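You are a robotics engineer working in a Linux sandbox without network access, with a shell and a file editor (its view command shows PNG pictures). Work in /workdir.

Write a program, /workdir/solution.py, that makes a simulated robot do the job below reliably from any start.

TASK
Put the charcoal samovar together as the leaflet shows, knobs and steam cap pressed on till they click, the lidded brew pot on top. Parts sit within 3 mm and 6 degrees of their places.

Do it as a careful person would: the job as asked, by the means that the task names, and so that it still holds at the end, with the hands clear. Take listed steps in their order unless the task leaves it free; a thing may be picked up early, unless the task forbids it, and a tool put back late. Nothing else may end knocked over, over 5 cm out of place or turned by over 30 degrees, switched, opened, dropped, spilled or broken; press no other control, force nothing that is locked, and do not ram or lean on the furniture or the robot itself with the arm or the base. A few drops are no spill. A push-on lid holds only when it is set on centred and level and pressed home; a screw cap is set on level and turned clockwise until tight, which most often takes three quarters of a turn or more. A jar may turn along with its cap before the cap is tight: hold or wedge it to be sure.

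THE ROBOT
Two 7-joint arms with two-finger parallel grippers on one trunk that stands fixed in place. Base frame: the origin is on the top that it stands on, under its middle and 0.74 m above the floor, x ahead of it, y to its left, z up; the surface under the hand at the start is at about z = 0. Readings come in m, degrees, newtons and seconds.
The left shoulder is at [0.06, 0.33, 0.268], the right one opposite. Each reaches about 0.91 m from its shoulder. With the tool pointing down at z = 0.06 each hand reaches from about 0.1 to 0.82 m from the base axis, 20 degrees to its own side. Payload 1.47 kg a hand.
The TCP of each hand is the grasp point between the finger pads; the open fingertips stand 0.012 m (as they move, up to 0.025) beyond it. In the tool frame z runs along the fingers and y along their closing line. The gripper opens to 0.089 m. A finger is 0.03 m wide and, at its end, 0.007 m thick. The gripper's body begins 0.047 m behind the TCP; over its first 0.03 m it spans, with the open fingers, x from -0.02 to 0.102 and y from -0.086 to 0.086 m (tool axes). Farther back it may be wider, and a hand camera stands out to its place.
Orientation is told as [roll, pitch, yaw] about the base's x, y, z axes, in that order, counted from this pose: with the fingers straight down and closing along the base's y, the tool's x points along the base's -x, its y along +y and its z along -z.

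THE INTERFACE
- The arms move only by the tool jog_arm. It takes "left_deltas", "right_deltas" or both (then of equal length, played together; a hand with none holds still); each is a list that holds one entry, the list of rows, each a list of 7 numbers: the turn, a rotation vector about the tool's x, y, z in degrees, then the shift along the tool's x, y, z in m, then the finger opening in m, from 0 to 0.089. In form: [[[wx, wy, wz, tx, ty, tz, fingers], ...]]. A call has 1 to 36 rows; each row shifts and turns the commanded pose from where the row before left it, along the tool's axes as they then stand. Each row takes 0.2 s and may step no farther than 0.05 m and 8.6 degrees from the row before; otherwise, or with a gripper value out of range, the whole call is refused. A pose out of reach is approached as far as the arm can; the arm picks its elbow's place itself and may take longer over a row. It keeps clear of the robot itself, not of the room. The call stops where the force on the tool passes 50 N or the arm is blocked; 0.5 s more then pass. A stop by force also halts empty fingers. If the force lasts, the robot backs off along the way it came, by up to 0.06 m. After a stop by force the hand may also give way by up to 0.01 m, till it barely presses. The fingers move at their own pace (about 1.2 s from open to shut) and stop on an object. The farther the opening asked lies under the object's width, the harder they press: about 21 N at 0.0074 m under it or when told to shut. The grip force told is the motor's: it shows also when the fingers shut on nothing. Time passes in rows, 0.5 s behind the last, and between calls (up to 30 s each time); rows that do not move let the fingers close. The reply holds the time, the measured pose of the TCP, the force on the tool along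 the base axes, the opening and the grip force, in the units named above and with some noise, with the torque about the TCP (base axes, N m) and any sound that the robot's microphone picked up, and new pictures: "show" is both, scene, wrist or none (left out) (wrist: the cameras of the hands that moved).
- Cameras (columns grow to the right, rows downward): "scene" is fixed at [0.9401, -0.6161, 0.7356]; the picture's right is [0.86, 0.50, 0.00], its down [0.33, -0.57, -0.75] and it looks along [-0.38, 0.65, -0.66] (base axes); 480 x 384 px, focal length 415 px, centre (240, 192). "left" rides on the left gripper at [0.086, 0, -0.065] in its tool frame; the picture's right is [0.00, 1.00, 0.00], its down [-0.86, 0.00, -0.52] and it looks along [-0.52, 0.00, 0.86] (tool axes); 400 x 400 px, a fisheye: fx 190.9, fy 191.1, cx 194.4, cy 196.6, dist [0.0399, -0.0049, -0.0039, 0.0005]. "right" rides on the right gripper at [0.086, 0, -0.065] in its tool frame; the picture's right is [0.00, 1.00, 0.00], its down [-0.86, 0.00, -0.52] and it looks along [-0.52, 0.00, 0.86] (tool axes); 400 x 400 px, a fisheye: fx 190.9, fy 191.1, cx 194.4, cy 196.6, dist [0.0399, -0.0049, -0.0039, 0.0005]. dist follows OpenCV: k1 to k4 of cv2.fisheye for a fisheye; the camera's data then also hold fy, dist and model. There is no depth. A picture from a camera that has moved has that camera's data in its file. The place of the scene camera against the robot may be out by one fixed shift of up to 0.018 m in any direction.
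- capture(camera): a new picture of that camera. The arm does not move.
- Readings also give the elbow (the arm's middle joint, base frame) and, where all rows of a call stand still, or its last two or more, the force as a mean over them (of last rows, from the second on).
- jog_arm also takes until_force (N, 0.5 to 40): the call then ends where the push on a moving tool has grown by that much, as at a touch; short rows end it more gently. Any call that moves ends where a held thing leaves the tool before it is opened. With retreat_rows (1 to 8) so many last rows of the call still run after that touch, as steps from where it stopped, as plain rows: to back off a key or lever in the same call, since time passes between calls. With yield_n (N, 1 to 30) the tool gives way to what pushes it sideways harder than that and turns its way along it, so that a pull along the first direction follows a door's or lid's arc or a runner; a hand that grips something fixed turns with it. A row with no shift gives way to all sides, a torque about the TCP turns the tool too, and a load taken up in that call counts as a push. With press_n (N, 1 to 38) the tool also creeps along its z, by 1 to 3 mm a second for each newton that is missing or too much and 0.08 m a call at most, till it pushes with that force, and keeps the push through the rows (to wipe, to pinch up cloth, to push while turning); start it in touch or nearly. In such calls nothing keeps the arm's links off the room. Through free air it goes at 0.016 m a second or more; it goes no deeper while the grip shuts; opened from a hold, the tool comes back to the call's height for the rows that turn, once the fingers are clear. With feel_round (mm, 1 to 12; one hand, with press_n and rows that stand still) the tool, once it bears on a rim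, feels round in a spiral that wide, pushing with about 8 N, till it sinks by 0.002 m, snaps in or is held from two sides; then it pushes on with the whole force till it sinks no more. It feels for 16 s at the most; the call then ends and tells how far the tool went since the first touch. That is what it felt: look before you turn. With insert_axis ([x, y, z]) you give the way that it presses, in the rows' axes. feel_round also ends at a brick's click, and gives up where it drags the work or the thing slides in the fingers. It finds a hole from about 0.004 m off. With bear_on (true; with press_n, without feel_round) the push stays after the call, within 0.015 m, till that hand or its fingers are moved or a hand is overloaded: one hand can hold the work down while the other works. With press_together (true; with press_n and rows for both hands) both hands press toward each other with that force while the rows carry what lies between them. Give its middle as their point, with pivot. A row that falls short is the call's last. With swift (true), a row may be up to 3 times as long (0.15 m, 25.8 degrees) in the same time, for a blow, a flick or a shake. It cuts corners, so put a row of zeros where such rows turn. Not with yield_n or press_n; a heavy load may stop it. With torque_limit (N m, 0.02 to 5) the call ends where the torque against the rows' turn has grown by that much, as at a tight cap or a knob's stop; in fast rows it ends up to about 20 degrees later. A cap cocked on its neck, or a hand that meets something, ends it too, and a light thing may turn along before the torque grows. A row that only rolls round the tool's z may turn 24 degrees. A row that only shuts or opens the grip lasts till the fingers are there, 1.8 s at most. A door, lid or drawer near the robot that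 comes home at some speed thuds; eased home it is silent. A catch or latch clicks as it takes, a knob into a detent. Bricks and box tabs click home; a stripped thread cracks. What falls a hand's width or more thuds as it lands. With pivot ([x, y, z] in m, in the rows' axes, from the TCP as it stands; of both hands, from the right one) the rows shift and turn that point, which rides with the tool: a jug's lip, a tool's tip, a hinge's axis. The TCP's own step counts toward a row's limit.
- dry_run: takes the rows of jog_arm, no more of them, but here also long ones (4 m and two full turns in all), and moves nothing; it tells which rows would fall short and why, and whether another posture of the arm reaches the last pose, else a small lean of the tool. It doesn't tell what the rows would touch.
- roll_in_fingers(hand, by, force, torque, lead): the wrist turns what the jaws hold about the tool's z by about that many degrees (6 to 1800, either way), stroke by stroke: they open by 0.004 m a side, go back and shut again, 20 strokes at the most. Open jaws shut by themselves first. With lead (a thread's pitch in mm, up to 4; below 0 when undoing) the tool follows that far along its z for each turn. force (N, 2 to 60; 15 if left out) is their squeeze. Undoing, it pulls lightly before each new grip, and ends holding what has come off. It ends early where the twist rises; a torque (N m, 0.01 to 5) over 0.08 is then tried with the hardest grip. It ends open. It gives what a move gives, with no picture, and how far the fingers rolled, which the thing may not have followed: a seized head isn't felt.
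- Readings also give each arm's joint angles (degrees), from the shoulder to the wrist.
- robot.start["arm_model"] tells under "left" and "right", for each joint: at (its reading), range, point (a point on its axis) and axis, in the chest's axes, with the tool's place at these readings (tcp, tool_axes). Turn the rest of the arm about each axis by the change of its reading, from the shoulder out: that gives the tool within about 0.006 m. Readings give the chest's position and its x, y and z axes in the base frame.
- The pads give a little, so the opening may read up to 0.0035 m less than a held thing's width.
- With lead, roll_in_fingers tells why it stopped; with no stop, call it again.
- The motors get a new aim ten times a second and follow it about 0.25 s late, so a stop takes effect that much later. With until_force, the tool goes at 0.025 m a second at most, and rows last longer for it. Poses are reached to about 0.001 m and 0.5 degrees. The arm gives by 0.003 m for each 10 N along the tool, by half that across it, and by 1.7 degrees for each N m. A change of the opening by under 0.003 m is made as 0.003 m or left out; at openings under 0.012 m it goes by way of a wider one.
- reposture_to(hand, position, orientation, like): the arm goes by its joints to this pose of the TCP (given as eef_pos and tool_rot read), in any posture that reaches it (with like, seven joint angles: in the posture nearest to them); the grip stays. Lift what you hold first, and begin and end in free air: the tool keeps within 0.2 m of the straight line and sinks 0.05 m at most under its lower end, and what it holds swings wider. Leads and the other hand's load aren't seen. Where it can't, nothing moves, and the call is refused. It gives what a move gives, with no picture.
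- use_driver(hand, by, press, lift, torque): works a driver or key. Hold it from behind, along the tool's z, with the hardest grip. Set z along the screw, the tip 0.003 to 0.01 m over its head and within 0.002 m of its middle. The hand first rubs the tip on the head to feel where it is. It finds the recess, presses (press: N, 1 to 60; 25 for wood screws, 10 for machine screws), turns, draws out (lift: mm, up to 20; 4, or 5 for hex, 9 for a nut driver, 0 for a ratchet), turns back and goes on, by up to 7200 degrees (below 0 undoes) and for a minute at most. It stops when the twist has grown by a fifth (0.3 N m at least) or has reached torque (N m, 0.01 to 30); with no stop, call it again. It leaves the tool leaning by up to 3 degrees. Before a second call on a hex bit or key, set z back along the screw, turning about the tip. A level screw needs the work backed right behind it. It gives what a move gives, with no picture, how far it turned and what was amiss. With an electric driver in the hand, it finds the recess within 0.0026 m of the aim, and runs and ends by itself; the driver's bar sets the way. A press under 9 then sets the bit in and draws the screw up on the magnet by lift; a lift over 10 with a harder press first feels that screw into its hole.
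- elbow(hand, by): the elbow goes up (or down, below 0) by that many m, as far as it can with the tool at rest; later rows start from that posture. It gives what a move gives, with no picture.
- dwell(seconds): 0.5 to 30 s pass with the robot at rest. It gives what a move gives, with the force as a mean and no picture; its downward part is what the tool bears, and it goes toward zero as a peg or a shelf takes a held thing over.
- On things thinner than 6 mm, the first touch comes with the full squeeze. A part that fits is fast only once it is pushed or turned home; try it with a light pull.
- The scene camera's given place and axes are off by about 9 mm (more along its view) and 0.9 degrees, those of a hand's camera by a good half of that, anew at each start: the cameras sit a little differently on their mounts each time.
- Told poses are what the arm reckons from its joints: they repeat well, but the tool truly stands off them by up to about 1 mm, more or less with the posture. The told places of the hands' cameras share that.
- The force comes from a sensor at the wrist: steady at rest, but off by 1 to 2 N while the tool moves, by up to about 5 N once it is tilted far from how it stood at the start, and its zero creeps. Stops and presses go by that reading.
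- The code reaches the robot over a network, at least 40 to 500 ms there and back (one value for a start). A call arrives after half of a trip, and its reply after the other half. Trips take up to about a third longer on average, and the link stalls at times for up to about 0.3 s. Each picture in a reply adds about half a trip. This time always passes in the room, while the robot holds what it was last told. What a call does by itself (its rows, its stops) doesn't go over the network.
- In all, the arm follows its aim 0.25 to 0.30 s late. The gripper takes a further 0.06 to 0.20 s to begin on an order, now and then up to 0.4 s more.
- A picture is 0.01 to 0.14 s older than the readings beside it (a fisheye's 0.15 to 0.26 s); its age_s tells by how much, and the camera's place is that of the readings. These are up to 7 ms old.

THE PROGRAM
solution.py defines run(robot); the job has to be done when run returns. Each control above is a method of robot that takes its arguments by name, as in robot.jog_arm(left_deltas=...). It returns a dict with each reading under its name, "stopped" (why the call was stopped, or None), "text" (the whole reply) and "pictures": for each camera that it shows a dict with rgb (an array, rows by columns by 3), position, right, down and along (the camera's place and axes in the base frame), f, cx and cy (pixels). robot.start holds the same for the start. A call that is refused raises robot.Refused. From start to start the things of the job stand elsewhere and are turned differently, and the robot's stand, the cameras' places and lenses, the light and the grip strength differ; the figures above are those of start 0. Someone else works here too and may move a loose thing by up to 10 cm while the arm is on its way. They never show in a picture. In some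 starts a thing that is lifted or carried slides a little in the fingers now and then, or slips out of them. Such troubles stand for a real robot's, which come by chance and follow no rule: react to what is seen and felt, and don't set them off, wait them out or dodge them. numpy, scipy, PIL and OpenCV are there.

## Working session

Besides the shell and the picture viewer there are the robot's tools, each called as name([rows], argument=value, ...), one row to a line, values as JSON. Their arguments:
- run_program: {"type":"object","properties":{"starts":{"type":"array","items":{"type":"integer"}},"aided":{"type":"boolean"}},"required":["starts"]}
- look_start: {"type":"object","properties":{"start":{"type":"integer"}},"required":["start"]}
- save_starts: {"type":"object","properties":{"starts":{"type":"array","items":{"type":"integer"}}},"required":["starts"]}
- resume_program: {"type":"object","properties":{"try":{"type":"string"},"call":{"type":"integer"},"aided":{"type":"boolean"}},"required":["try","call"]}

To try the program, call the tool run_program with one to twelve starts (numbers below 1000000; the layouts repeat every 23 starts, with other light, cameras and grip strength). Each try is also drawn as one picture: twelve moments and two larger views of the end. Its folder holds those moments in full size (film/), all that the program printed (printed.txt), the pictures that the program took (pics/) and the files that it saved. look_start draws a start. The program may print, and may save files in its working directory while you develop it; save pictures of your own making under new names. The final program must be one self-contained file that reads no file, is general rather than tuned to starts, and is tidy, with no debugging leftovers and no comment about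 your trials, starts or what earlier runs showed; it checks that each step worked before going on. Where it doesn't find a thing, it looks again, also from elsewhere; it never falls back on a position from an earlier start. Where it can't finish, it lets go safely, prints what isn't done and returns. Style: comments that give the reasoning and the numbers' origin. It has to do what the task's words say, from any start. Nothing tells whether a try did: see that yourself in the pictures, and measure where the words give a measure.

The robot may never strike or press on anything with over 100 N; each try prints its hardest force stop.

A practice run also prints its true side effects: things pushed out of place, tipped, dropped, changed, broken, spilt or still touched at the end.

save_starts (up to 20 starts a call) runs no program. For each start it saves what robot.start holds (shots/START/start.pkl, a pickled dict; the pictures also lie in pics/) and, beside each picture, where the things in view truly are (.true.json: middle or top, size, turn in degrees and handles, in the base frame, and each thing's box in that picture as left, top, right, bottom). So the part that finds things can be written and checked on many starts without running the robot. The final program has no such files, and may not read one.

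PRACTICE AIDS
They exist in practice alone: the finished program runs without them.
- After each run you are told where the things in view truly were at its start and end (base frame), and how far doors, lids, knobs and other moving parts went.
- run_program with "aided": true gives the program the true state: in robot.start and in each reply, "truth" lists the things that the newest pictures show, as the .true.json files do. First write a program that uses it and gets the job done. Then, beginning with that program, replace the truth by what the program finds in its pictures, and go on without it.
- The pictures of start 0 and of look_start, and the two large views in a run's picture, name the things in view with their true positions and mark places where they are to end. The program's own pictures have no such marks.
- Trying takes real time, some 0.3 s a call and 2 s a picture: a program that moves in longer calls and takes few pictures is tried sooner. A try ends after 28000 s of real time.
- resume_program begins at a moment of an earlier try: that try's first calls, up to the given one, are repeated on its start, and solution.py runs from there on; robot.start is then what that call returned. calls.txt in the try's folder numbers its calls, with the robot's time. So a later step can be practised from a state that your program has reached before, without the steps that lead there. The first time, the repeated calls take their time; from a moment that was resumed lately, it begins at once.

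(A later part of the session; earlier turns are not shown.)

run_program(starts=[70,77,79,87,88], aided=true)

```text
start 70: the program ran to its end; ended at 1139 s after 568 calls; force stops 0; side effects: none; picture: runs/024_start70/film.png
truly, at the start (base frame, m): charcoal samovar middle [0.576, -0.044, 0.075], turned -124.0 degrees; copper flue middle [0.595, -0.513, 0.015], turned -179.0 degrees; ring lid middle [0.466, 0.204, 0.026], turned -158.0 degrees; tap key middle [0.503, -0.394, 0.037], turned 67.0 degrees; wooden grip middle [0.431, -0.317, 0.019], turned 106.0 degrees; wooden grip middle [0.499, -0.248, 0.019], turned 121.0 degrees; samovar crown middle [0.429, 0.351, 0.027], turned 129.0 degrees; little brew pot middle [0.67, 0.267, 0.036], turned 51.0 degrees; brew pot lid middle [0.571, 0.315, 0.023], turned 67.0 degrees; black lid knob middle [0.404, -0.262, 0.021], turned 95.0 degrees; black lid knob middle [0.376, -0.418, 0.01], turned 78.0 degrees; steam cap middle [0.675, -0.406, 0.019], turned 37.0 degrees; samovar leaflet middle [0.246, -0.042, 0.133], turned 90.0 degrees; drying board middle [0.538, 0.245, 0.005], turned 92.0 degrees
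truly, at the end (base frame, m): charcoal samovar middle [0.575, -0.044, 0.075], turned -123.0 degrees; ring lid middle [0.599, -0.06, 0.159], turned -124.0 degrees; tap key middle [0.525, -0.012, 0.099], turned -124.0 degrees; wooden grip middle [0.647, 0.014, 0.126], turned -123.0 degrees; wooden grip middle [0.55, -0.133, 0.126], turned -123.0 degrees; samovar crown middle [0.6, -0.06, 0.192], turned -145.0 degrees; little brew pot middle [0.601, -0.059, 0.225], turned -123.0 degrees; brew pot lid middle [0.6, -0.059, 0.257], turned -45.0 degrees; black lid knob middle [0.577, -0.093, 0.167], turned -61.0 degrees; black lid knob middle [0.621, -0.027, 0.167], turned 69.0 degrees; steam cap middle [0.632, -0.082, 0.165], turned 15.0 degrees; gilt-rimmed glass middle [0.338, 0.535, 0.051], turned 90.0 degrees; glass holder middle [0.422, 0.508, 0.038], turned 90.0 degrees; gilt-rimmed glass middle [0.338, 0.655, 0.051], turned 90.0 degrees; glass board middle [0.38, 0.57, 0.005], turned 90.0 degrees; glass holder middle [0.422, 0.628, 0.038], turned 90.0 degrees
 [[0.65, 1129.08], [0.65, 105.92]] d[1.1 0.6 0. ] yaw0.1
[ 489   970s]     touch 3 short by [0.3 0.7 8.1] F [-0.3  0.   0.9]
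[ 496   982s]   track True [[0.65, 2308.93], [0.62, 260.7]] d[0.4 0.4 0. ] yaw-0.1
[ 496   982s]   sits True [-0.7  0.2 -0.6] deg 0.0 d[-0.   0.8 -0.6]
[ 496   982s] DONE crown cpu 112
[ 496   982s] -- step 9 brew pot
[ 503  1000s] examine brew pot [671.2 268.6  36. ] merit 0.79 d[ 1.2  1.6 -0. ] yaw-0.4
[ 503  1000s] plan brew pot seat left cost 0.1 lean 0 0 w 58.0 open 78 70 gcost 0.00
[ 509  1012s]   rest share 0.69 moved [-0.9 -0.5  0.1] [-0.1 -0.4  0.4] d[ 1.   0.7 -0.1] tilt 0.3/0 yaw-0.4
[ 510  1014s]   taken w 56.0 grip 27.0 hover d[ 1.9  0.5 -0. ] yaw-0.4
[ 514  1023s]   load share 0.60 moved [-1.   0.7 -0.2] [ 0.2 -0.  -0.1] d[-0.7 -0.3  0.5] tilt 0.2/0 yaw-0.5
[ 514  1023s]   track True [[0.65, 1237.3], [0.61, 88.46]] d[1.  0.4 0. ] yaw-0.1
[ 516  1027s]   load share 0.62 moved [-0.1  0.4 -0.1] [ 0.  -0.2 -0. ] d[0.3 0.4 0.2] tilt 0.3/0 yaw-0.5
[ 516  1027s]   track True [[0.63, 1154.55], [0.62, 90.44]] d[1.  0.5 0. ] yaw-0.1
[ 520  1034s]     touch 3 short by [-0.1  0.   8.4] F [-0.6 -0.2  0.7]
[ 527  1048s]   track True [[0.63, 2333.93], [0.54, 234.57]] d[ 0.7  0.5 -0. ] yaw-0.1
[ 527  1048s]   sits True [-0.4  1.  -0.7] deg 0.4 d[ 0.  -0.5 -0.7] yaw-0.2
[ 527  1048s] DONE brew pot cpu 122
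[ 527  1048s] -- step 10 pot lid
[ 538  1075s] examine pot lid [571.2 315.9  23. ] merit 0.81 d[ 0.2  0.9 -0. ]
[ 538  1075s] plan pot lid seat left cost 0.3 lean 10 10 w 13.6 open 34 26 gcost 0.00
[ 548  1095s]   rest share 0.58 moved [0.1 0.3 0. ] [-0.1 -0.  -0. ] d[0.6 1.3 0. ] tilt 0.5/0
[ 549  1097s]   taken w 13.4 grip 27.9 hover d[ 0.1  1.1 -0. ]
[ 553  1106s]   load share 0.42 moved [ 0.2 -0.3 -0.8] [0.1 0.  0. ] d[ 1.2 -0.6  0.9] tilt 0.2/0
[ 553  1106s]   track True [[0.68, 1186.78], [0.61, 75.27]] d[ 1.2  0.6 -0. ] yaw-0.2
[ 556  1110s]   load share 0.63 moved [0. 0. 0.] [0. 0. 0.] d[ 1.1 -0.   0.7] tilt 0.6/1
[ 556  1110s]   track True [[0.69, 1183.85], [0.58, 85.08]] d[ 1.   0.5 -0. ] yaw-0.1
[ 560  1117s]     touch 3 short by [ 0.3 -0.   9. ] F [-0.3  0.3  1.3]
[ 567  1132s]   track True [[0.68, 2993.87], [0.49, 187.73]] d[ 1.   0.3 -0. ] yaw-0.1
[ 567  1132s]   sits True [-0.6 -0.4  0.4] deg 0.6 d[0.8 0.1 0.4] tilt 0.6/0
[ 567  1132s] DONE pot lid cpu 134
[ 568  1139s] END {'reposture_to': array([118. , 351. , 392.8]), 'capture': array([134. ,  89.7,   0. ]), 'jog_arm': array([316. , 817.3, 745.8])} pictures 134 cpu 134

start 77: the program ran to its end; ended at 1231 s after 526 calls; force stops 0; side effects: none; picture: runs/024_start77/film.png
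truly, at the start (base frame, m): charcoal samovar middle [0.588, 0.018, 0.075], turned -94.0 degrees; copper flue middle [0.682, -0.222, 0.07], turned -82.0 degrees; ring lid middle [0.404, 0.218, 0.025], turned 143.0 degrees; tap key middle [0.401, -0.276, 0.037], turned -14.0 degrees; wooden grip middle [0.383, -0.235, 0.014], turned -59.0 degrees; wooden grip middle [0.494, -0.268, 0.019], turned -92.0 degrees; samovar crown middle [0.442, 0.356, 0.027], turned 3.0 degrees; little brew pot middle [0.635, 0.192, 0.036], turned -8.0 degrees; brew pot lid middle [0.599, 0.412, 0.018], turned 102.0 degrees; black lid knob middle [0.457, -0.313, 0.021], turned -93.0 degrees; black lid knob middle [0.636, -0.364, 0.021], turned -155.0 degrees; steam cap middle [0.638, -0.266, 0.019], turned -24.0 degrees; samovar leaflet middle [0.198, -0.03, 0.133], turned 89.0 degrees; drying board middle [0.555, 0.283, 0.005], turned 89.0 degrees; polishing board middle [0.538, -0.277, 0.015], turned 85.0 degrees
truly, at the end (base frame, m): charcoal samovar middle [0.588, 0.018, 0.075], turned -94.0 degrees; ring lid middle [0.617, 0.015, 0.159], turned -94.0 degrees; tap key middle [0.529, 0.023, 0.099], turned -94.0 degrees; wooden grip middle [0.622, 0.104, 0.126], turned -95.0 degrees; wooden grip middle [0.611, -0.072, 0.126], turned -95.0 degrees; samovar crown middle [0.617, 0.015, 0.192], turned -94.0 degrees; little brew pot middle [0.617, 0.015, 0.225], turned -94.0 degrees; brew pot lid middle [0.618, 0.014, 0.257], turned 36.0 degrees; black lid knob middle [0.614, -0.025, 0.167], turned 84.0 degrees; black lid knob middle [0.619, 0.055, 0.167], turned -162.0 degrees; steam cap middle [0.657, 0.013, 0.165], turned 59.0 degrees; gilt-rimmed glass middle [0.338, 0.585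, 0.051], turned 90.0 degrees; glass holder middle [0.422, 0.558, 0.038], turned 90.0 degrees; glass board middle [0.38, 0.62, 0.005], turned 90.0 degrees; gilt-rimmed glass middle [0.338, 0.705, 0.051], turned 90.0 degrees; glass holder middle [0.422, 0.678, 0.038], turned 90.0 degrees
2 -0. ] yaw-0.5
[ 443  1010s]     touch 3 short by [ 0.3 -0.7  7.8] F [-0.6  0.1  0.8]
[ 450  1022s]   track True [[0.64, 2344.78], [0.57, 295.9]] d[ 1.1 -0.5 -0. ] yaw-0.4
[ 450  1022s]   sits True [0.7 0.8 0.3] deg 0.3 d[ 1.1 -1.   0.3] tilt 0.3/0
[ 450  1022s] DONE crown cpu 108
[ 450  1022s] -- step 9 brew pot
[ 462  1059s] examine brew pot [635.9 191.6  36. ] merit 0.80 d[ 0.9 -0.4  0. ] yaw0.2
[ 462  1059s] plan brew pot seat left cost 0.0 lean 0 0 w 58.0 open 78 70 gcost 0.00
[ 470  1086s]   rest share 0.71 moved [ 0.2 -0.6 -0.2] [-0.  -0.4  0.1] d[ 0.9 -0.7  0.2] tilt 0.4/0 yaw0.6
[ 471  1088s]   taken w 58.1 grip 27.6 hover d[ 1.  -0.3  0. ] yaw0.6
[ 475  1101s]   load share 0.72 moved [-0.3  0.8 -0.1] [0.5 0.3 0. ] d[ 0.7 -0.4  0.2] tilt 0.6/1 yaw0.0
[ 475  1101s]   track True [[0.61, 1125.55], [0.54, 91.71]] d[ 1.3 -0.6 -0. ] yaw-0.2
[ 477  1106s]   load share 0.73 moved [0. 0. 0.] [0. 0. 0.] d[ 0.8 -0.8 -0.2] tilt 0.3/0 yaw0.0
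[ 477  1106s]   track True [[0.61, 1074.1], [0.54, 88.88]] d[ 1.1 -0.5 -0. ] yaw-0.2
[ 481  1115s]     touch 3 short by [ 0.4 -0.3  8.2] F [-0.5 -0.1  0.8]
[ 488  1130s]   track True [[0.61, 2150.96], [0.5, 238.69]] d[ 1.3 -0.6 -0. ] yaw-0.4
[ 488  1130s]   sits True [0.7 0.3 0.5] deg 0.8 d[ 1.1 -1.4  0.5] tilt 0.3/0 yaw-0.9
[ 488  1130s] DONE brew pot cpu 119
[ 488  1130s] -- step 10 pot lid
[ 499  1162s] examine pot lid [598.9 411.7  18.6] merit 0.74 d[-0.1 -0.3  0.6] tilt 36.1/37
[ 499  1162s] plan pot lid seat left cost 0.4 lean 26 10 w 13.6 open 34 26 gcost 0.00
[ 507  1183s]   rest share 0.71 moved [ 0.2 -0.1  0. ] [0.  0.2 0. ] d[ 0.2  0.4 -0.5] tilt 35.9/37
[ 508  1186s]   taken w 14.0 grip 27.8 hover d[-0.1  0.4 -0.4] tilt 36.1/37
[ 512  1196s]   load share 0.53 moved [-0.  -0.4 -0.6] [ 0.3 -0.3 -0.1] d[-0.3 -0.9  0.6] tilt 0.4/2
[ 512  1196s]   track True [[0.66, 1607.1], [0.38, 104.98]] d[ 1.1 -0.5 -0. ] yaw-0.5
[ 514  1200s]   load share 0.64 moved [0. 0. 0.] [0. 0. 0.] d[-0.1 -0.8  0.1] tilt 0.2/2
[ 514  1200s]   track True [[0.68, 1620.32], [0.43, 112.45]] d[ 0.9 -0.5 -0. ] yaw-0.5
[ 518  1209s]     touch 3 short by [ 0.3 -0.5  8.3] F [-0.8  0.3  1. ]
[ 525  1223s]   track True [[0.65, 2820.68], [0.5, 205.83]] d[ 1.2 -0.5 -0. ] yaw-0.5
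[ 525  1223s]   sits True [0.1 1.1 0.2] deg 0.5 d[ 1.1 -0.2  0.2] tilt 0.5/0
[ 525  1223s] DONE pot lid cpu 129
[ 526  1231s] END {'reposture_to': array([108. , 363.6, 410.1]), 'capture': array([119., 118.,   0.]), 'jog_arm': array([299. , 891. , 820.6])} pictures 119 cpu 129

start 79: the program ran to its end; ended at 2551 s after 1183 calls; force stops 0; side effects: none; picture: runs/024_start79/film.png
truly, at the start (base frame, m): charcoal samovar middle [0.499, -0.103, 0.075], turned -15.0 degrees; copper flue middle [0.43, -0.495, 0.07], turned 70.0 degrees; ring lid middle [0.413, 0.278, 0.024], turned -79.0 degrees; tap key middle [0.63, -0.296, 0.037], turned -110.0 degrees; wooden grip middle [0.432, -0.364, 0.019], turned -1.0 degrees; wooden grip middle [0.696, -0.356, 0.009], turned -15.0 degrees; samovar crown middle [0.533, 0.298, 0.023], turned 28.0 degrees; little brew pot middle [0.671, 0.075, 0.036], turned 83.0 degrees; brew pot lid middle [0.619, 0.196, 0.023], turned -150.0 degrees; black lid knob middle [0.576, -0.369, 0.021], turned -48.0 degrees; black lid knob middle [0.386, -0.433, 0.021], turned -25.0 degrees; steam cap middle [0.519, -0.471, 0.019], turned -68.0 degrees; samovar leaflet middle [0.188, -0.057, 0.133], turned 86.0 degrees; polishing board middle [0.518, -0.38, 0.015], turned 91.0 degrees; drying board middle [0.549, 0.164, 0.005], turned 98.0 degrees
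truly, at the end (base frame, m): charcoal samovar middle [0.499, -0.103, 0.075], turned -15.0 degrees; copper flue middle [0.43, -0.495, 0.07], turned 70.0 degrees; ring lid middle [0.413, 0.278, 0.024], turned -79.0 degrees; tap key middle [0.63, -0.296, 0.037], turned -110.0 degrees; wooden grip middle [0.592, -0.098, 0.126], turned -15.0 degrees; wooden grip middle [0.696, -0.356, 0.009], turned -15.0 degrees; samovar crown middle [0.533, 0.298, 0.023], turned 28.0 degrees; little brew pot middle [0.671, 0.075, 0.036], turned 83.0 degrees; brew pot lid middle [0.619, 0.196, 0.023], turned -150.0 degrees; black lid knob middle [0.576, -0.369, 0.021], turned -48.0 degrees; black lid knob middle [0.386, -0.433, 0.021], turned -25.0 degrees; steam cap middle [0.519, -0.471, 0.019], turned -68.0 degrees; gilt-rimmed glass middle [0.338, 0.485, 0.051], turned 90.0 degrees; gilt-rimmed glass middle [0.338, 0.605, 0.051], turned 90.0 degrees; glass holder middle [0.422, 0.458, 0.038], turned 90.0 degrees; glass board middle [0.38, 0.52, 0.005], turned 90.0 degrees
 2252s]    REVIEW flue [ 429.  -496.4   71.8] tilt 0
[1052  2252s]    REVIEW brew pot [672.6  78.1  38.9] tilt 0
[1052  2252s]    REVIEW crown [534.4 297.9  24.1] tilt 19
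[1052  2252s]    REVIEW pot lid [620.3 196.9  24.6] tilt 1
[1052  2252s]    REVIEW tap key [ 628.7 -298.4   36.3] tilt 1
[1052  2252s]    REVIEW wooden grip [ 689.7 -357.7   18.6] tilt 93
[1052  2252s]    REVIEW lid knob [ 574.2 -371.8   19.8] tilt 1
[1052  2252s]    REVIEW lid knob [ 382.5 -436.7   17.1] tilt 20
[1052  2252s]    REVIEW steam cap [ 517.4 -472.7   19.8] tilt 2
[1052  2252s] -- step 1 wooden grip
[1063  2294s] examine wooden grip [ 693.7 -355.    16.8] merit 0.28 d[-2.3  1.   7.8] yaw1.1 tilt -9.4
[1076  2312s] SOUGHT wooden grip [520.4  28.3  17.9]
[1087  2344s] examine wooden grip [509.2  31.8  27.5] merit 0.00 d[-82.8 129.8 -98.5] yaw36.8 tilt 77.1
[1114  2387s] SOUGHT wooden grip [ 423.2 -475.2    8.7]
[1125  2420s] examine wooden grip [ 421.6 -464.9   10. ] merit 0.26 d[-274.4 -108.9    1. ] yaw39.9 tilt -4.1
[1125  2420s] SOUGHT wooden grip [506.4   6.3   9.2]
[1137  2448s] examine wooden grip [486.6  -8.8  24.7] merit 0.00 d[-105.4   89.2 -101.3] yaw-15.3 tilt 57.0
Trying again: the wooden grip is not where it seemed to be.
[1170  2497s] REFOUND [506.  -77.9  -0. ] [[0.71, 3529.68], [0.61, 534.77]] d[-0.4 -2.3 -0. ] yaw-0.2
[1170  2497s]    REVIEW ring lid [414.3 277.5  23.9] tilt 11
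[1170  2497s]    REVIEW flue [ 429.6 -496.5   71.6] tilt 1
[1170  2497s]    REVIEW brew pot [671.8  76.3  36.1] tilt 1
[1170  2497s]    REVIEW crown [533.2 297.6  22.9] tilt 19
[1170  2497s]    REVIEW pot lid [619.8 196.1  23.4] tilt 0
[1170  2497s]    REVIEW tap key [ 628.8 -297.7   36.6] tilt 1
[1170  2497s]    REVIEW wooden grip [ 694.4 -357.1   10.3] tilt 92
[1170  2497s]    REVIEW lid knob [ 574.3 -371.6   19.8] tilt 2
[1170  2497s]    REVIEW lid knob [ 384.2 -439.3   10.6] tilt 33
[1170  2497s]    REVIEW steam cap [ 517.2 -473.    19.2] tilt 1
[1170  2497s] -- step 1 wooden grip
[1181  2541s] examine wooden grip [ 694.5 -356.8    8.4] merit 0.88 d[-1.5 -0.8 -0.6] yaw-0.6 tilt 0.7
[1181  2541s] NO PLAN
Trying again: no hand can get at the wooden grip.
Giving up: the wooden grip could not be put in its place. Not in place: wooden grip, tap key, flue, ring lid, steam cap, lid knob, lid knob, crown, brew pot, pot lid
[1183  2550s] END {'jog_arm': array([260. , 772.8, 934.6]), 'reposture_to': array([ 481. , 1313.2, 1615.8]), 'capture': array([442. , 294.5,   0. ])} pictures 442 cpu 495

start 87: the program ran to its end; ended at 2087 s after 913 calls; force stops 0; side effects: none; picture: runs/024_start87/film.png
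truly, at the start (base frame, m): charcoal samovar middle [0.539, 0.007, 0.075], turned -55.0 degrees; copper flue middle [0.535, -0.24, 0.07], turned 60.0 degrees; ring lid middle [0.395, 0.255, 0.026], turned 161.0 degrees; tap key middle [0.47, -0.262, 0.037], turned -115.0 degrees; wooden grip middle [0.661, -0.298, 0.019], turned 11.0 degrees; wooden grip middle [0.574, -0.374, 0.019], turned 166.0 degrees; samovar crown middle [0.392, 0.414, 0.027], turned 41.0 degrees; little brew pot middle [0.606, 0.384, 0.036], turned 127.0 degrees; brew pot lid middle [0.489, 0.393, 0.023], turned -15.0 degrees; black lid knob middle [0.725, -0.433, 0.009], turned 54.0 degrees; black lid knob middle [0.474, -0.151, 0.021], turned -154.0 degrees; steam cap middle [0.598, -0.261, 0.019], turned 0.0 degrees; samovar leaflet middle [0.238, -0.099, 0.133], turned 87.0 degrees; drying board middle [0.5, 0.315, 0.005], turned 97.0 degrees; polishing board middle [0.54, -0.265, 0.015], turned 90.0 degrees
truly, at the end (base frame, m): charcoal samovar middle [0.539, 0.007, 0.075], turned -54.0 degrees; copper flue middle [0.535, -0.24, 0.07], turned 60.0 degrees; ring lid middle [0.395, 0.255, 0.026], turned 161.0 degrees; tap key middle [0.576, -0.355, 0.018], turned -3.0 degrees; wooden grip middle [0.51, 0.094, 0.126], turned 126.0 degrees; wooden grip middle [0.614, -0.048, 0.126], turned -54.0 degrees; samovar crown middle [0.392, 0.414, 0.027], turned 41.0 degrees; little brew pot middle [0.606, 0.384, 0.036], turned 127.0 degrees; brew pot lid middle [0.489, 0.393, 0.023], turned -15.0 degrees; black lid knob middle [0.725, -0.433, 0.009], turned 54.0 degrees; black lid knob middle [0.474, -0.151, 0.021], turned -154.0 degrees; steam cap middle [0.597, -0.257, 0.019], turned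 5.0 degrees; gilt-rimmed glass middle [0.338, 0.585, 0.051], turned 90.0 degrees; glass holder middle [0.422, 0.558, 0.038], turned 90.0 degrees; glass board middle [0.38, 0.62, 0.005], turned 90.0 degrees; gilt-rimmed glass middle [0.338, 0.705, 0.051], turned 90.0 degrees
 -0.3] tilt 99.3/99 yaw0.0
[ 813  1855s]   taken w 18.0 grip 23.2 hover d[ 0.2  1.3 -0.2] tilt 99.5/99 yaw-0.1
Trying again: the tap key slipped out of the fingers.
[ 852  1917s] REFOUND [561.   23.6  -0. ] [[0.68, 3589.18], [0.57, 498.25]] d[-1.1  0.1 -0. ] yaw-0.4
[ 852  1917s]    REVIEW ring lid [396.6 254.   26.1] tilt 1
[ 852  1917s]    REVIEW flue [ 533.9 -239.7   69.4] tilt 0
[ 852  1917s]    REVIEW brew pot [606.9 383.9  36.8] tilt 1
[ 852  1917s]    REVIEW crown [393.8 413.1  27.2] tilt 2
[ 852  1917s]    REVIEW pot lid [490.5 391.7  23.5] tilt 1
[ 852  1917s]    REVIEW tap key [ 592.6 -350.8   15.9] tilt 101
[ 852  1917s]    REVIEW lid knob [ 472.9 -150.6   18.3] tilt 0
[ 852  1917s]    REVIEW lid knob [ 725.6 -434.5    8.1] tilt 85
[ 852  1917s]    REVIEW steam cap [ 596.2 -256.7   18.2] tilt 6
[ 852  1917s] -- step 2 tap key
[ 863  1957s] examine tap key [ 592.8 -349.9   17.7] merit 0.58 d[-0.2  1.1 -0.3] tilt 100.4/100 yaw0.1
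[ 863  1957s] plan tap key ASIDE tilt 0 right cost 6.3 lean 50 50 w 18.000000000000004 open 38 30 gcost 1.50
[ 871  1980s]   rest share 0.49 moved [-0.8  0.2  0.8] [-0.1  0.5  0.2] d[ 1.4  4.8 -0.3] tilt 99.7/100 yaw-0.5
[ 872  1982s]   taken w 18.0 grip 22.5 hover d[ 1.2  3.7 -0.3] tilt 100.4/100 yaw-0.3
[ 876  1996s]   load share 0.47 moved [ 0.8 -0.3  0.1] [-0.1 -2.9 -0.2] d[-1.   1.6 -2.2] tilt 2.9/2 yaw1.8
[ 878  2001s]     touch 3 short by [ 0.6  0.1 11.1] F [-0.3 -0.3  1.9]
[ 880  2004s]   put aside [ 531.1 -320.7   39.7] tilt 0
[ 880  2004s] -- step 2 tap key
[ 893  2030s] examine tap key [ 523.1 -305.3   18.2] merit 0.56 d[-0.9  0.7  0.2] tilt 101.7/100 yaw-0.3
[ 893  2030s] plan tap key ASIDE tilt 100 right cost 1.8 lean 8 10 w 18.000000000000004 open 38 30 gcost 1.21
[ 901  2054s]   rest share 0.26 moved [-1.8 -0.2 -0.2] [ 0.  -0.2  0. ] d[ 2.7 -3.3  0.3] tilt 101.5/100 yaw-0.2
[ 902  2056s]   taken w 18.0 grip 23.2 hover d[ 1.8 -1.8  0.2] tilt 101.7/100 yaw-0.2
[ 906  2071s]   load share 0.33 moved [-0.7  0.2  8. ] [-0.1  1.6 -0. ] d[ 0.3  4.3 -7.1] tilt 98.3/98 yaw0.6
[ 908  2077s]     touch 3 short by [ 0.3 -0.2  0.6] F [-0.3  0.4  1.3]
[ 910  2080s]   put aside [ 575.7 -351.    10.4] tilt 100
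Giving up: the tap key could not be put in its place. Not in place: tap key, flue, ring lid, steam cap, lid knob, lid knob, crown, brew pot, pot lid
[ 913  2087s] END {'reposture_to': array([225. , 672.4, 741.4]), 'capture': array([229. , 156.1,   0. ]), 'jog_arm': array([ 456. , 1354.6, 1345.4])} pictures 229 cpu 267

start 88: the program ran to its end; ended at 1660 s after 692 calls; force stops 0; side effects: none; picture: runs/024_start88/film.png
truly, at the start (base frame, m): charcoal samovar middle [0.619, 0.05, 0.075], turned 99.0 degrees; copper flue middle [0.343, -0.179, 0.028], turned -65.0 degrees; ring lid middle [0.437, 0.224, 0.026], turned 75.0 degrees; tap key middle [0.451, -0.197, 0.037], turned 82.0 degrees; wooden grip middle [0.547, -0.251, 0.019], turned 138.0 degrees; wooden grip middle [0.407, -0.264, 0.019], turned -6.0 degrees; samovar crown middle [0.412, 0.408, 0.027], turned 82.0 degrees; little brew pot middle [0.688, 0.231, 0.036], turned -39.0 degrees; brew pot lid middle [0.569, 0.439, 0.023], turned -172.0 degrees; black lid knob middle [0.554, -0.089, 0.009], turned 163.0 degrees; black lid knob middle [0.51, -0.114, 0.021], turned -166.0 degrees; steam cap middle [0.409, -0.118, 0.019], turned 78.0 degrees; samovar leaflet middle [0.212, -0.046, 0.133], turned 83.0 degrees; polishing board middle [0.543, -0.231, 0.015], turned 86.0 degrees
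truly, at the end (base frame, m): charcoal samovar middle [0.619, 0.05, 0.075], turned 99.0 degrees; ring lid middle [0.591, 0.046, 0.159], turned 98.0 degrees; tap key middle [0.679, 0.059, 0.099], turned 99.0 degrees; wooden grip middle [0.604, -0.041, 0.126], turned -81.0 degrees; samovar crown middle [0.593, 0.047, 0.192], turned -71.0 degrees; little brew pot middle [0.592, 0.045, 0.225], turned 98.0 degrees; brew pot lid middle [0.593, 0.046, 0.257], turned 12.0 degrees; black lid knob middle [0.597, 0.006, 0.167], turned -87.0 degrees; steam cap middle [0.552, 0.04, 0.165], turned -179.0 degrees; gilt-rimmed glass middle [0.338, 0.635, 0.051], turned 90.0 degrees; glass holder middle [0.422, 0.608, 0.038], turned 90.0 degrees; glass board middle [0.38, 0.67, 0.005], turned 90.0 degrees; gilt-rimmed glass middle [0.338, 0.755, 0.051], turned 90.0 degrees; glass holder middle [0.422, 0.728, 0.038], turned 90.0 degrees; drying board middle [0.556, 0.34, 0.005], turned 90.0 degrees
.81, 73.81]] d[0.8 0.1 0. ] yaw-0.4
[ 607  1460s]     touch 3 short by [0.1 0.2 8.1] F [-0.4 -0.9  1.1]
[ 614  1472s]   track True [[0.66, 2171.56], [0.61, 288.05]] d[ 1.  -0.2  0. ] yaw-0.4
[ 614  1472s]   sits True [ 0.5 -1.6  0.3] deg 0.1 d[ 0.4 -0.9  0.3] tilt 0.1/0
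[ 614  1472s] DONE crown cpu 145
[ 614  1472s] -- step 9 brew pot
[ 626  1510s] examine brew pot [689.9 229.9  36. ] merit 0.80 d[ 1.9 -1.1  0. ] yaw0.1
[ 626  1510s] plan brew pot seat left cost 0.1 lean 0 0 w 58.0 open 78 70 gcost 0.00
[ 635  1532s]   rest share 0.74 moved [ 0.   0.8 -0. ] [ 0.4 -0.1 -0.8] d[ 2.3 -0.6  0. ] tilt 0.2/0 yaw0.4
[ 636  1534s]   taken w 58.0 grip 27.2 hover d[ 2. -1.  0.] yaw-0.2
[ 640  1545s]   load share 0.58 moved [ 0.4 -1.   0.2] [-0.5 -0.4  0.2] d[ 0.1  1.3 -0.2] tilt 0.4/0 yaw-0.1
[ 640  1545s]   track True [[0.66, 964.89], [0.62, 62.77]] d[ 1.2 -0.1  0. ] yaw-0.7
[ 642  1549s]   load share 0.66 moved [-0.1 -0.8 -0.5] [ 0.1  0.2 -0.5] d[0.3 1.3 0.5] tilt 0.3/0 yaw0.4
[ 642  1549s]   track True [[0.68, 903.76], [0.7, 68.74]] d[1.2 0.4 0. ] yaw-0.6
[ 646  1558s]     touch 3 short by [-0.1 -0.4  8.5] F [-0.3 -0.7  0.9]
[ 653  1570s]   track True [[0.65, 2026.03], [0.6, 252.04]] d[ 1.1 -0.2  0. ] yaw-0.4
[ 653  1570s]   sits True [-0.3  0.1  0.2] deg 0.5 d[0.7 0.5 0.2] tilt 0.1/0 yaw-0.2
[ 653  1570s] DONE brew pot cpu 154
[ 653  1570s] -- step 10 pot lid
[ 664  1601s] examine pot lid [570.6 439.1  23. ] merit 0.80 d[1.6 0.1 0. ]
[ 664  1601s] plan pot lid seat left cost 0.0 lean 0 0 w 13.6 open 34 26 gcost 0.00
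[ 674  1617s]   rest share 0.53 moved [-0.2  0.2 -0. ] [-0.1 -0.  -0. ] d[ 0.3 -0.7  0. ] tilt 0.2/0
[ 675  1620s]   taken w 13.9 grip 27.7 hover d[ 0.8 -0.4  0. ]
[ 679  1630s]   load share 0.41 moved [ 0.1 -0.4  0.1] [ 0.2 -0.  -0. ] d[-0.3  0.3 -0.7] tilt 0.2/0
[ 679  1630s]   track True [[0.7, 1152.57], [0.62, 53.93]] d[ 1.2 -0.   0. ] yaw-0.6
[ 681  1634s]   load share 0.56 moved [0. 0. 0.] [0. 0. 0.] d[-0.2 -0.4 -0.3] tilt 0.5/0
[ 681  1634s]   track True [[0.72, 1108.1], [0.74, 56.0]] d[ 1.1 -0.3  0. ] yaw-0.6
[ 684  1641s]     touch 3 short by [0.3 0.1 8.2] F [-0.3 -0.9  1.3]
[ 691  1654s]   track True [[0.69, 2664.73], [0.59, 194.93]] d[ 1.  -0.1  0. ] yaw-0.5
[ 691  1654s]   sits True [-0.2 -0.7  0.5] deg 0.5 d[ 0.4 -0.3  0.5] tilt 0.5/0
[ 691  1654s] DONE pot lid cpu 162
[ 692  1660s] END {'reposture_to': array([148. , 551. , 528.9]), 'capture': array([154. , 144.5,   0. ]), 'jog_arm': array([ 389. , 1233.7, 1131.3])} pictures 154 cpu 162
```

```bash
cd /workdir; grep -vE "track True|  press |REVIEW" runs/024_start87/printed.txt | cut -c1-150 | sed -n '/step 2 tap key/,$p' | grep -v "\-\- step" | head -135
```

```text
[ 183   362s] examine tap key [ 469.2 -261.4   36.6] merit 0.66 d[-0.8  0.6 -0.4] yaw0.4
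[ 183   362s] plan tap key seat right cost 0.8 lean 10 10 w 31.8 open 52 44 gcost 0.50
[ 191   380s]   rest share 0.58 moved [-0.1  0.2  0. ] [ 0.  -0.5  0. ] d[-0.5  0.  -0.4] tilt 0.4/0 yaw0.2
[ 192   381s]   taken w 31.9 grip 23.0 hover d[-0.4  0.3 -0.4] yaw0.2
Trying again: the tap key slipped out of the fingers.
[ 206   412s] examine tap key [ 438.2 -247.4   22.3] merit 0.05 d[18.2 -8.4  4.3] tilt 70.6/100 yaw61.9
[ 206   412s] SOUGHT tap key [ 750.6 -166.1   11. ]
[ 218   445s] examine tap key [ 767.6 -160.9   17.3] merit 0.00 d[347.6  78.1  -0.7] tilt 114.4/100 yaw82.4
[ 231   465s] SOUGHT tap key [567.4 186.7  10.7]
[ 243   501s] examine tap key [602.2 164.   26.6] merit 0.00 d[182.2 403.    8.6] tilt 0.0/100 yaw-62.6
[ 269   545s] SOUGHT tap key [ 419.1 -238.9   16.1]
[ 280   575s] examine tap key [ 418.8 -238.7   17.8] merit 0.51 d[-1.2  0.3 -0.2] tilt 99.3/100 yaw0.1
[ 280   575s] plan tap key ASIDE tilt 100 right cost 5.1 lean 2 15 w 18.000000000000004 open 38 30 gcost 1.21
[ 288   594s]   rest share 0.26 moved [ 0.3 -0.2 -0. ] [0.  0.1 0. ] d[ 1.7 -0.1 -0.1] tilt 99.0/100 yaw-0.1
[ 289   596s]   taken w 18.0 grip 23.1 hover d[ 1.9 -0.4 -0.2] tilt 99.3/100 yaw-0.2
[ 293   607s]   load share 0.47 moved [ 0.2 -0.1  4.3] [ 0.1 -4.4  0. ] d[-0.1 -1.8 -3.6] tilt 104.3/103 yaw-0.5
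[ 295   614s]     touch 3 short by [0.3 0.7 3.4] F [-0.1  0.1  0.6]
[ 297   617s]   put aside [ 500.6 -185.2   17.9] tilt 100
[ 310   649s] examine tap key [ 498.2 -183.2   18.2] merit 0.48 d[-0.8  0.8  0.2] tilt 96.2/100 yaw-0.2
[ 310   649s] plan tap key ASIDE tilt 100 right cost 6.0 lean 16 20 w 18.000000000000004 open 38 30 gcost 1.21
[ 318   675s]   rest share 0.30 moved [-0.8  0.   0.2] [ 0.   0.1 -0. ] d[ 2.6 -2.2  0.2] tilt 95.9/100 yaw0.3
[ 319   677s]   taken w 18.0 grip 22.8 hover d[ 1.8 -2.   0.2] tilt 96.2/100 yaw0.1
[ 323   688s]   load share 0.52 moved [ 0.5 -0.3  3.7] [ 0.3 -6.7 -0.1] d[ 0.2 -4.2 -2.5] tilt 106.3/104 yaw0.5
[ 325   693s]     touch 3 short by [ 0.9 -0.7  4.8] F [-0.3  0.6  0.1]
[ 327   697s]   put aside [ 441.3 -246.6   14.4] tilt 100
[ 340   727s] examine tap key [ 439.8 -242.1   17.7] merit 0.60 d[-1.2  0.9 -0.3] tilt 100.4/100 yaw0.2
[ 340   727s] plan tap key ASIDE tilt 0 right cost 12.2 lean 50 50 w 18.000000000000004 open 38 30 gcost 1.50
[ 349   755s]   rest share 0.59 moved [-0.4 -0.2  0.4] [ 0.1  0.9 -0.1] d[ 0.3 -1.9 -0.2] tilt 99.4/100 yaw0.7
[ 350   757s]   taken w 18.0 grip 22.9 hover d[ 0.3 -1.4 -0.3] tilt 100.4/100 yaw0.8
[ 354   771s]   load share 0.51 moved [ 1.4 -0.1 -0.4] [ 0.  -0.9  0. ] d[-0.7  1.1 -0.6] tilt 1.0/1 yaw-0.0
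[ 356   776s]     touch 3 short by [ 0.4 -0.3 12.2] F [-0.1  0.3  1.3]
[ 358   780s]   put aside [ 515.8 -291.1   40.9] tilt 0
[ 371   807s] examine tap key [ 494.8 -266.2   17.6] merit 0.51 d[-1.2  0.8 -0.4] tilt 99.1/100 yaw4.1
[ 371   807s] plan tap key ASIDE tilt 100 right cost 7.7 lean 41 40 w 18.000000000000004 open 29 30 gcost 1.74
[ 381   833s]   rest share 0.67 moved [-1.4  0.1  1.1] [-0.1  0.1  0. ] d[-1.9  3.1 -0.3] tilt 99.1/100 yaw5.9
[ 382   834s]   taken w 17.7 grip 23.0 hover d[-1.1  1.4 -0.4] tilt 99.1/100 yaw6.1
[ 386   844s]   load share 0.42 moved [-0.5  0.2 -0.6] [-0.1  0.3  0.1] d[-1.5  2.7  0.3] tilt 100.5/102 yaw6.2
[ 388   849s]     touch 3 short by [ 0.3 -0.   8. ] F [ 0.2  0.2 -0.2]
[ 390   853s]   put aside [ 440.6 -245.9   19.1] tilt 100
[ 403   882s] examine tap key [ 441.3 -248.5   17.9] merit 0.59 d[-0.7  0.5 -0.1] tilt 99.5/99 yaw-0.6
[ 403   882s] plan tap key ASIDE tilt 0 right cost 11.0 lean 50 50 w 18.000000000000004 open 38 30 gcost 1.74
[ 414   914s]   rest share 0.32 moved [ 0.2 -0.   0.3] [0.  0.2 0. ] d[-0.3 -0.7 -0.1] tilt 99.8/99 yaw1.8
[ 415   916s]   taken w 17.7 grip 23.0 hover d[-0.  -0.3 -0.1] tilt 99.5/99 yaw1.5
Trying again: the tap key cannot be put down the way it is held.
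Trying again: the tap key slipped out of the fingers.
[ 454   984s] REFOUND [560.8  23.6  -0. ] [[0.67, 3603.03], [0.59, 496.45]] d[-1.3  0.  -0. ] yaw-0.3
[ 465  1029s] examine tap key [ 534.6 -335.4   17.9] merit 0.61 d[-0.4  0.6 -0.1] tilt 100.9/100 yaw-0.0
[ 465  1029s] plan tap key ASIDE tilt 0 right cost 7.4 lean 51 50 w 18.000000000000004 open 38 30 gcost 1.74
[ 473  1053s]   rest share 0.48 moved [ 0.1 -0.1 -0.2] [ 0.1  0.4 -0.1] d[-1.   1.8 -0. ] tilt 100.6/100 yaw-1.4
[ 474  1055s]   taken w 18.0 grip 23.3 hover d[-0.6  2.  -0.1] tilt 100.9/100 yaw-1.5
[ 478  1069s]   load share 0.44 moved [ 1.5 -0.1 -0.6] [-0.1  0.6 -0.1] d[-0.4  1.9  0.4] tilt 0.5/2 yaw-1.2
Trying again: the tap key cannot be put down the way it is held.
[ 482  1083s]   load share 0.38 moved [0. 0. 0.] [0. 0. 0.] d[-0.5  1.7  0.3] tilt 99.9/102 yaw-5.4
[ 484  1089s]     touch 3 short by [-0.2  0.2  7.4] F [-0.1  0.4  1.3]
[ 486  1092s]   put aside [ 545.3 -350.6   17.1] tilt 100
[ 499  1123s] examine tap key [ 545.5 -351.2   17.7] merit 0.61 d[-0.5  0.8 -0.3] tilt 100.5/100 yaw-0.1
[ 499  1123s] plan tap key ASIDE tilt 0 right cost 6.6 lean 51 50 w 18.000000000000004 open 38 30 gcost 1.50
[ 509  1151s]   rest share 0.58 moved [ 0.2  0.2 -0.7] [-0.1  1.3  0.1] d[-0.2  2.6  0.1] tilt 99.4/100 yaw0.0
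[ 510  1153s]   taken w 18.0 grip 22.8 hover d[ 0.3  3.2 -0.3] tilt 100.5/100 yaw-0.0
[ 514  1167s]   load share 0.57 moved [ 1.  -0.5  0.4] [-0.2 -2.  -0.3] d[-0.1  1.9 -0.3] tilt 2.0/2 yaw-0.2
[ 516  1172s]     touch 3 short by [ 0.5 -0.4 12.8] F [ 0.2 -0.2  0.8]
[ 518  1176s]   put aside [ 591.  -351.1   41.4] tilt 0
[ 531  1200s] examine tap key [ 598.7 -316.9   17.7] merit 0.60 d[-0.3  1.1 -0.3] tilt 99.3/100 yaw0.0
[ 531  1200s] plan tap key ASIDE tilt 100 right cost 2.3 lean 3 0 w 18.000000000000004 open 24 30 gcost 1.11
[ 540  1225s]   rest share 0.30 moved [ 1.4 -0.2  0. ] [0.  0.1 0. ] d[-0.9 -1.2 -0.2] tilt 98.9/99 yaw1.0
[ 541  1227s]   taken w 17.7 grip 22.9 hover d[-1.2 -2.7 -0.3] tilt 99.3/99 yaw0.9
[ 545  1239s]   load share 0.62 moved [-0.   0.8  2.1] [-0.  -2.9 -0. ] d[-0.   2.3 -1.9] tilt 103.0/100 yaw1.4
[ 547  1245s]     touch 3 short by [0.3 0.4 6.2] F [-0.1  0.3  0.4]
[ 549  1248s]   put aside [ 530.8 -350.4   16. ] tilt 100
[ 562  1276s] examine tap key [ 531.5 -352.3   18. ] merit 0.61 d[-0.5  0.7 -0. ] tilt 101.1/100 yaw0.3
[ 562  1276s] plan tap key ASIDE tilt 0 right cost 6.9 lean 53 50 w 18.000000000000004 open 38 30 gcost 1.74
[ 573  1303s]   rest share 0.34 moved [-0.5 -0.4 -0.6] [0.2 0.1 0.2] d[ 0.   0.8 -0.1] tilt 101.1/100 yaw0.9
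[ 574  1305s]   taken w 18.0 grip 23.3 hover d[-0.1  1.7 -0. ] tilt 101.1/100 yaw0.9
[ 578  1319s]   load share 0.48 moved [-0.7  0.5  0.3] [ 0.2  2.5 -0.3] d[0.3 1.7 0.1] tilt 2.3/2 yaw0.3
Trying again: the tap key cannot be put down the way it is held.
Trying again: the tap key slipped out of the fingers.
[ 614  1380s] REFOUND [560.9  23.6  -0. ] [[0.7, 3605.77], [0.57, 496.89]] d[-1.2  0.1 -0. ] yaw-0.4
[ 625  1417s] examine tap key [ 536.6 -299.3   22.4] merit 0.65 d[-1.4  0.7  0.4] tilt 70.7/71 yaw-2.8
[ 625  1417s] plan tap key ASIDE tilt 0 right cost 2.6 lean 41 30 w 5.8 open 26 18 gcost 0.11
[ 633  1440s]   rest share 0.26 moved [-0.2  0.   0.1] [-0.   0.1  0. ] d[0.3 1.8 0.3] tilt 70.5/71 yaw0.9
[ 634  1442s]   taken w 5.9 grip 22.6 hover d[-0.1  1.7  0.4] tilt 70.7/71 yaw1.9
[ 638  1455s]   load share 0.65 moved [0. 0. 0.] [0. 0. 0.] d[ 0.4  1.6 -0.9] tilt 0.1/1 yaw-0.0
[ 640  1461s]     touch 3 short by [ 0.2 -0.9  7.3] F [-0.4  0.1  0.5]
[ 642  1464s]   put aside [ 575.8 -351.6   36. ] tilt 0
[ 655  1490s] examine tap key [ 574.8 -352.2   36.6] merit 0.66 d[-0.2  0.8 -0.4] yaw0.7
[ 655  1490s] plan tap key seat right cost 0.5 lean 0 0 w 31.8 open 52 44 gcost 0.50
[ 666  1510s]   rest share 0.64 moved [-0.6 -0.   0. ] [ 0.1 -0.7 -0. ] d[-0.2  0.9 -0.4] tilt 0.6/0 yaw0.6
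[ 667  1512s]   taken w 31.9 grip 22.6 hover d[ 0.3  0.9 -0.4] yaw0.6
Trying again: the tap key slipped out of the fingers.
[ 681  1541s] examine tap key [ 576.  -375.9   36.7] merit 0.00 d[ -32.  -101.9   14.7] tilt 9.4/71 yaw-63.6
[ 681  1541s] SOUGHT tap key [ 607.  -273.2   22. ]
[ 693  1568s] examine tap key [ 606.8 -273.5   22. ] merit 0.54 d[-1.2  0.5 -0. ] tilt 71.7/71 yaw-4.2
[ 693  1568s] plan tap key ASIDE tilt 0 right cost 3.5 lean 22 50 w 5.8 open 26 18 gcost 0.89
[ 704  1596s]   rest share 0.61 moved [-0.2 -0.4 -0.1] [-0.1 -0.  -0.1] d[-0.2  0.9 -1. ] tilt 71.7/71 yaw-0.2
[ 705  1598s]   taken w 5.9 grip 21.6 hover d[-0.2  1.1 -1. ] tilt 71.7/71 yaw-0.0
[ 709  1612s]   load share 0.52 moved [-0.2  1.  -1.8] [-0.3  3.   0.4] d[-1.1  0.9  1.5] tilt 3.2/0 yaw0.6
Trying again: the tap key slipped out of the fingers.
[ 724  1644s] examine tap key [ 513.4 -371.4   18.9] merit 0.54 d[-0.6  0.6  1.9] tilt 105.7/103 yaw-1.4
[ 724  1644s] plan tap key ASIDE tilt 0 right cost 6.3 lean 46 60 w 31.8 open 52 44 gcost 1.44
[ 732  1668s]   rest share 0.31 moved [-1.1 -0.   1.1] [ 0.   0.5 -0. ] d[0.5 2.3 0.9] tilt 105.1/103 yaw-1.7
[ 733  1670s]   taken w 32.5 grip 22.5 hover d[-0.6  1.2  0.9] tilt 105.7/103 yaw-1.8
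[ 739  1684s]   load share 0.30 moved [ 1.2 -0.2 -0. ] [0.1 8.6 0.1] d[-0.5  1.   0.6] tilt 8.2/2 yaw11.6
[ 741  1690s]     touch 3 short by [-0.1 -0.   8.4] F [-0.2  0.2  1.2]
[ 743  1693s]   put aside [ 560.3 -305.8   37.1] tilt 0
[ 756  1721s] examine tap key [ 571.2 -268.9   21.9] merit 0.31 d[-0.8 -1.9  3.9] tilt 72.9/100 yaw-36.7
[ 756  1721s] SOUGHT tap key [ 570.5 -266.4   17.2]
[ 768  1750s] examine tap key [ 571.  -266.1   19.2] merit 0.53 d[-1.   0.9  1.2] tilt 103.2/100 yaw1.5
[ 768  1750s] plan tap key ASIDE tilt 100 right cost 2.6 lean 9 10 w 18.000000000000004 open 38 30 gcost 1.74
[ 779  1772s]   rest share 0.40 moved [-0.2 -0.1  0.1] [ 0.  -0.2  0. ] d[-0.5  0.9  1.1] tilt 103.5/100 yaw3.1
[ 780  1774s]   taken w 18.0 grip 22.7 hover d[-0.8  1.1  1.2] tilt 103.2/100 yaw2.5
[ 784  1789s]   load share 0.51 moved [-0.4  0.5  1.4] [-0.  -0.8 -0. ] d[-0.8  0.8 -0.5] tilt 100.9/96 yaw2.4
[ 786  1794s]     touch 3 short by [0.6 0.8 7.2] F [-0.3 -0.1  0.7]
[ 788  1798s]   put aside [ 546.1 -350.    18.3] tilt 100
[ 801  1825s] examine tap key [ 546.  -350.6   17.8] merit 0.56 d[-1.   0.4 -0.2] tilt 99.5/99 yaw0.6
[ 801  1825s] plan tap key ASIDE tilt 0 right cost 7.3 lean 50 50 w 18.000000000000004 open 38 30 gcost 1.74
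[ 812  1853s]   rest share 0.48 moved [-1.4  0.3  1.7] [-0.2  0.1  0.2] d[ 1.4  3.1 -0.3] tilt 99.3/99 yaw0.0
[ 813  1855s]   taken w 18.0 grip 23.2 hover d[ 0.2  1.3 -0.2] tilt 99.5/99 yaw-0.1
Trying again: the tap key slipped out of the fingers.
[ 852  1917s] REFOUND [561.   23.6  -0. ] [[0.68, 3589.18], [0.57, 498.25]] d[-1.1  0.1 -0. ] yaw-0.4
[ 863  1957s] examine tap key [ 592.8 -349.9   17.7] merit 0.58 d[-0.2  1.1 -0.3] tilt 100.4/100 yaw0.1
[ 863  1957s] plan tap key ASIDE tilt 0 right cost 6.3 lean 50 50 w 18.000000000000004 open 38 30 gcost 1.50
[ 871  1980s]   rest share 0.49 moved [-0.8  0.2  0.8] [-0.1  0.5  0.2] d[ 1.4  4.8 -0.3] tilt 99.7/100 yaw-0.5
[ 872  1982s]   taken w 18.0 grip 22.5 hover d[ 1.2  3.7 -0.3] tilt 100.4/100 yaw-0.3
[ 876  1996s]   load share 0.47 moved [ 0.8 -0.3  0.1] [-0.1 -2.9 -0.2] d[-1.   1.6 -2.2] tilt 2.9/2 yaw1.8
[ 878  2001s]     touch 3 short by [ 0.6  0.1 11.1] F [-0.3 -0.3  1.9]
[ 880  2004s]   put aside [ 531.1 -320.7   39.7] tilt 0
[ 893  2030s] examine tap key [ 523.1 -305.3   18.2] merit 0.56 d[-0.9  0.7  0.2] tilt 101.7/100 yaw-0.3
[ 893  2030s] plan tap key ASIDE tilt 100 right cost 1.8 lean 8 10 w 18.000000000000004 open 38 30 gcost 1.21
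[ 901  2054s]   rest share 0.26 moved [-1.8 -0.2 -0.2] [ 0.  -0.2  0. ] d[ 2.7 -3.3  0.3] tilt 101.5/100 yaw-0.2
[ 902  2056s]   taken w 18.0 grip 23.2 hover d[ 1.8 -1.8  0.2] tilt 101.7/100 yaw-0.2
[ 906  2071s]   load share 0.33 moved [-0.7  0.2  8. ] [-0.1  1.6 -0. ] d[ 0.3  4.3 -7.1] tilt 98.3/98 yaw0.6
[ 908  2077s]     touch 3 short by [ 0.3 -0.2  0.6] F [-0.3  0.4  1.3]
[ 910  2080s]   put aside [ 575.7 -351.    10.4] tilt 100
Giving up: the tap key could not be put in its place. Not in place: tap key, flue, ring lid, steam cap, lid knob, lid knob, crown, brew pot, pot lid
[ 913  2087s] END {'reposture_to': array([225. , 672.4, 741.4]), 'capture': array([229. , 156.1,   0. ]), 'jog_arm': array([ 456. , 1354.6, 1345.4])} grep: warning: stray \ before -
```

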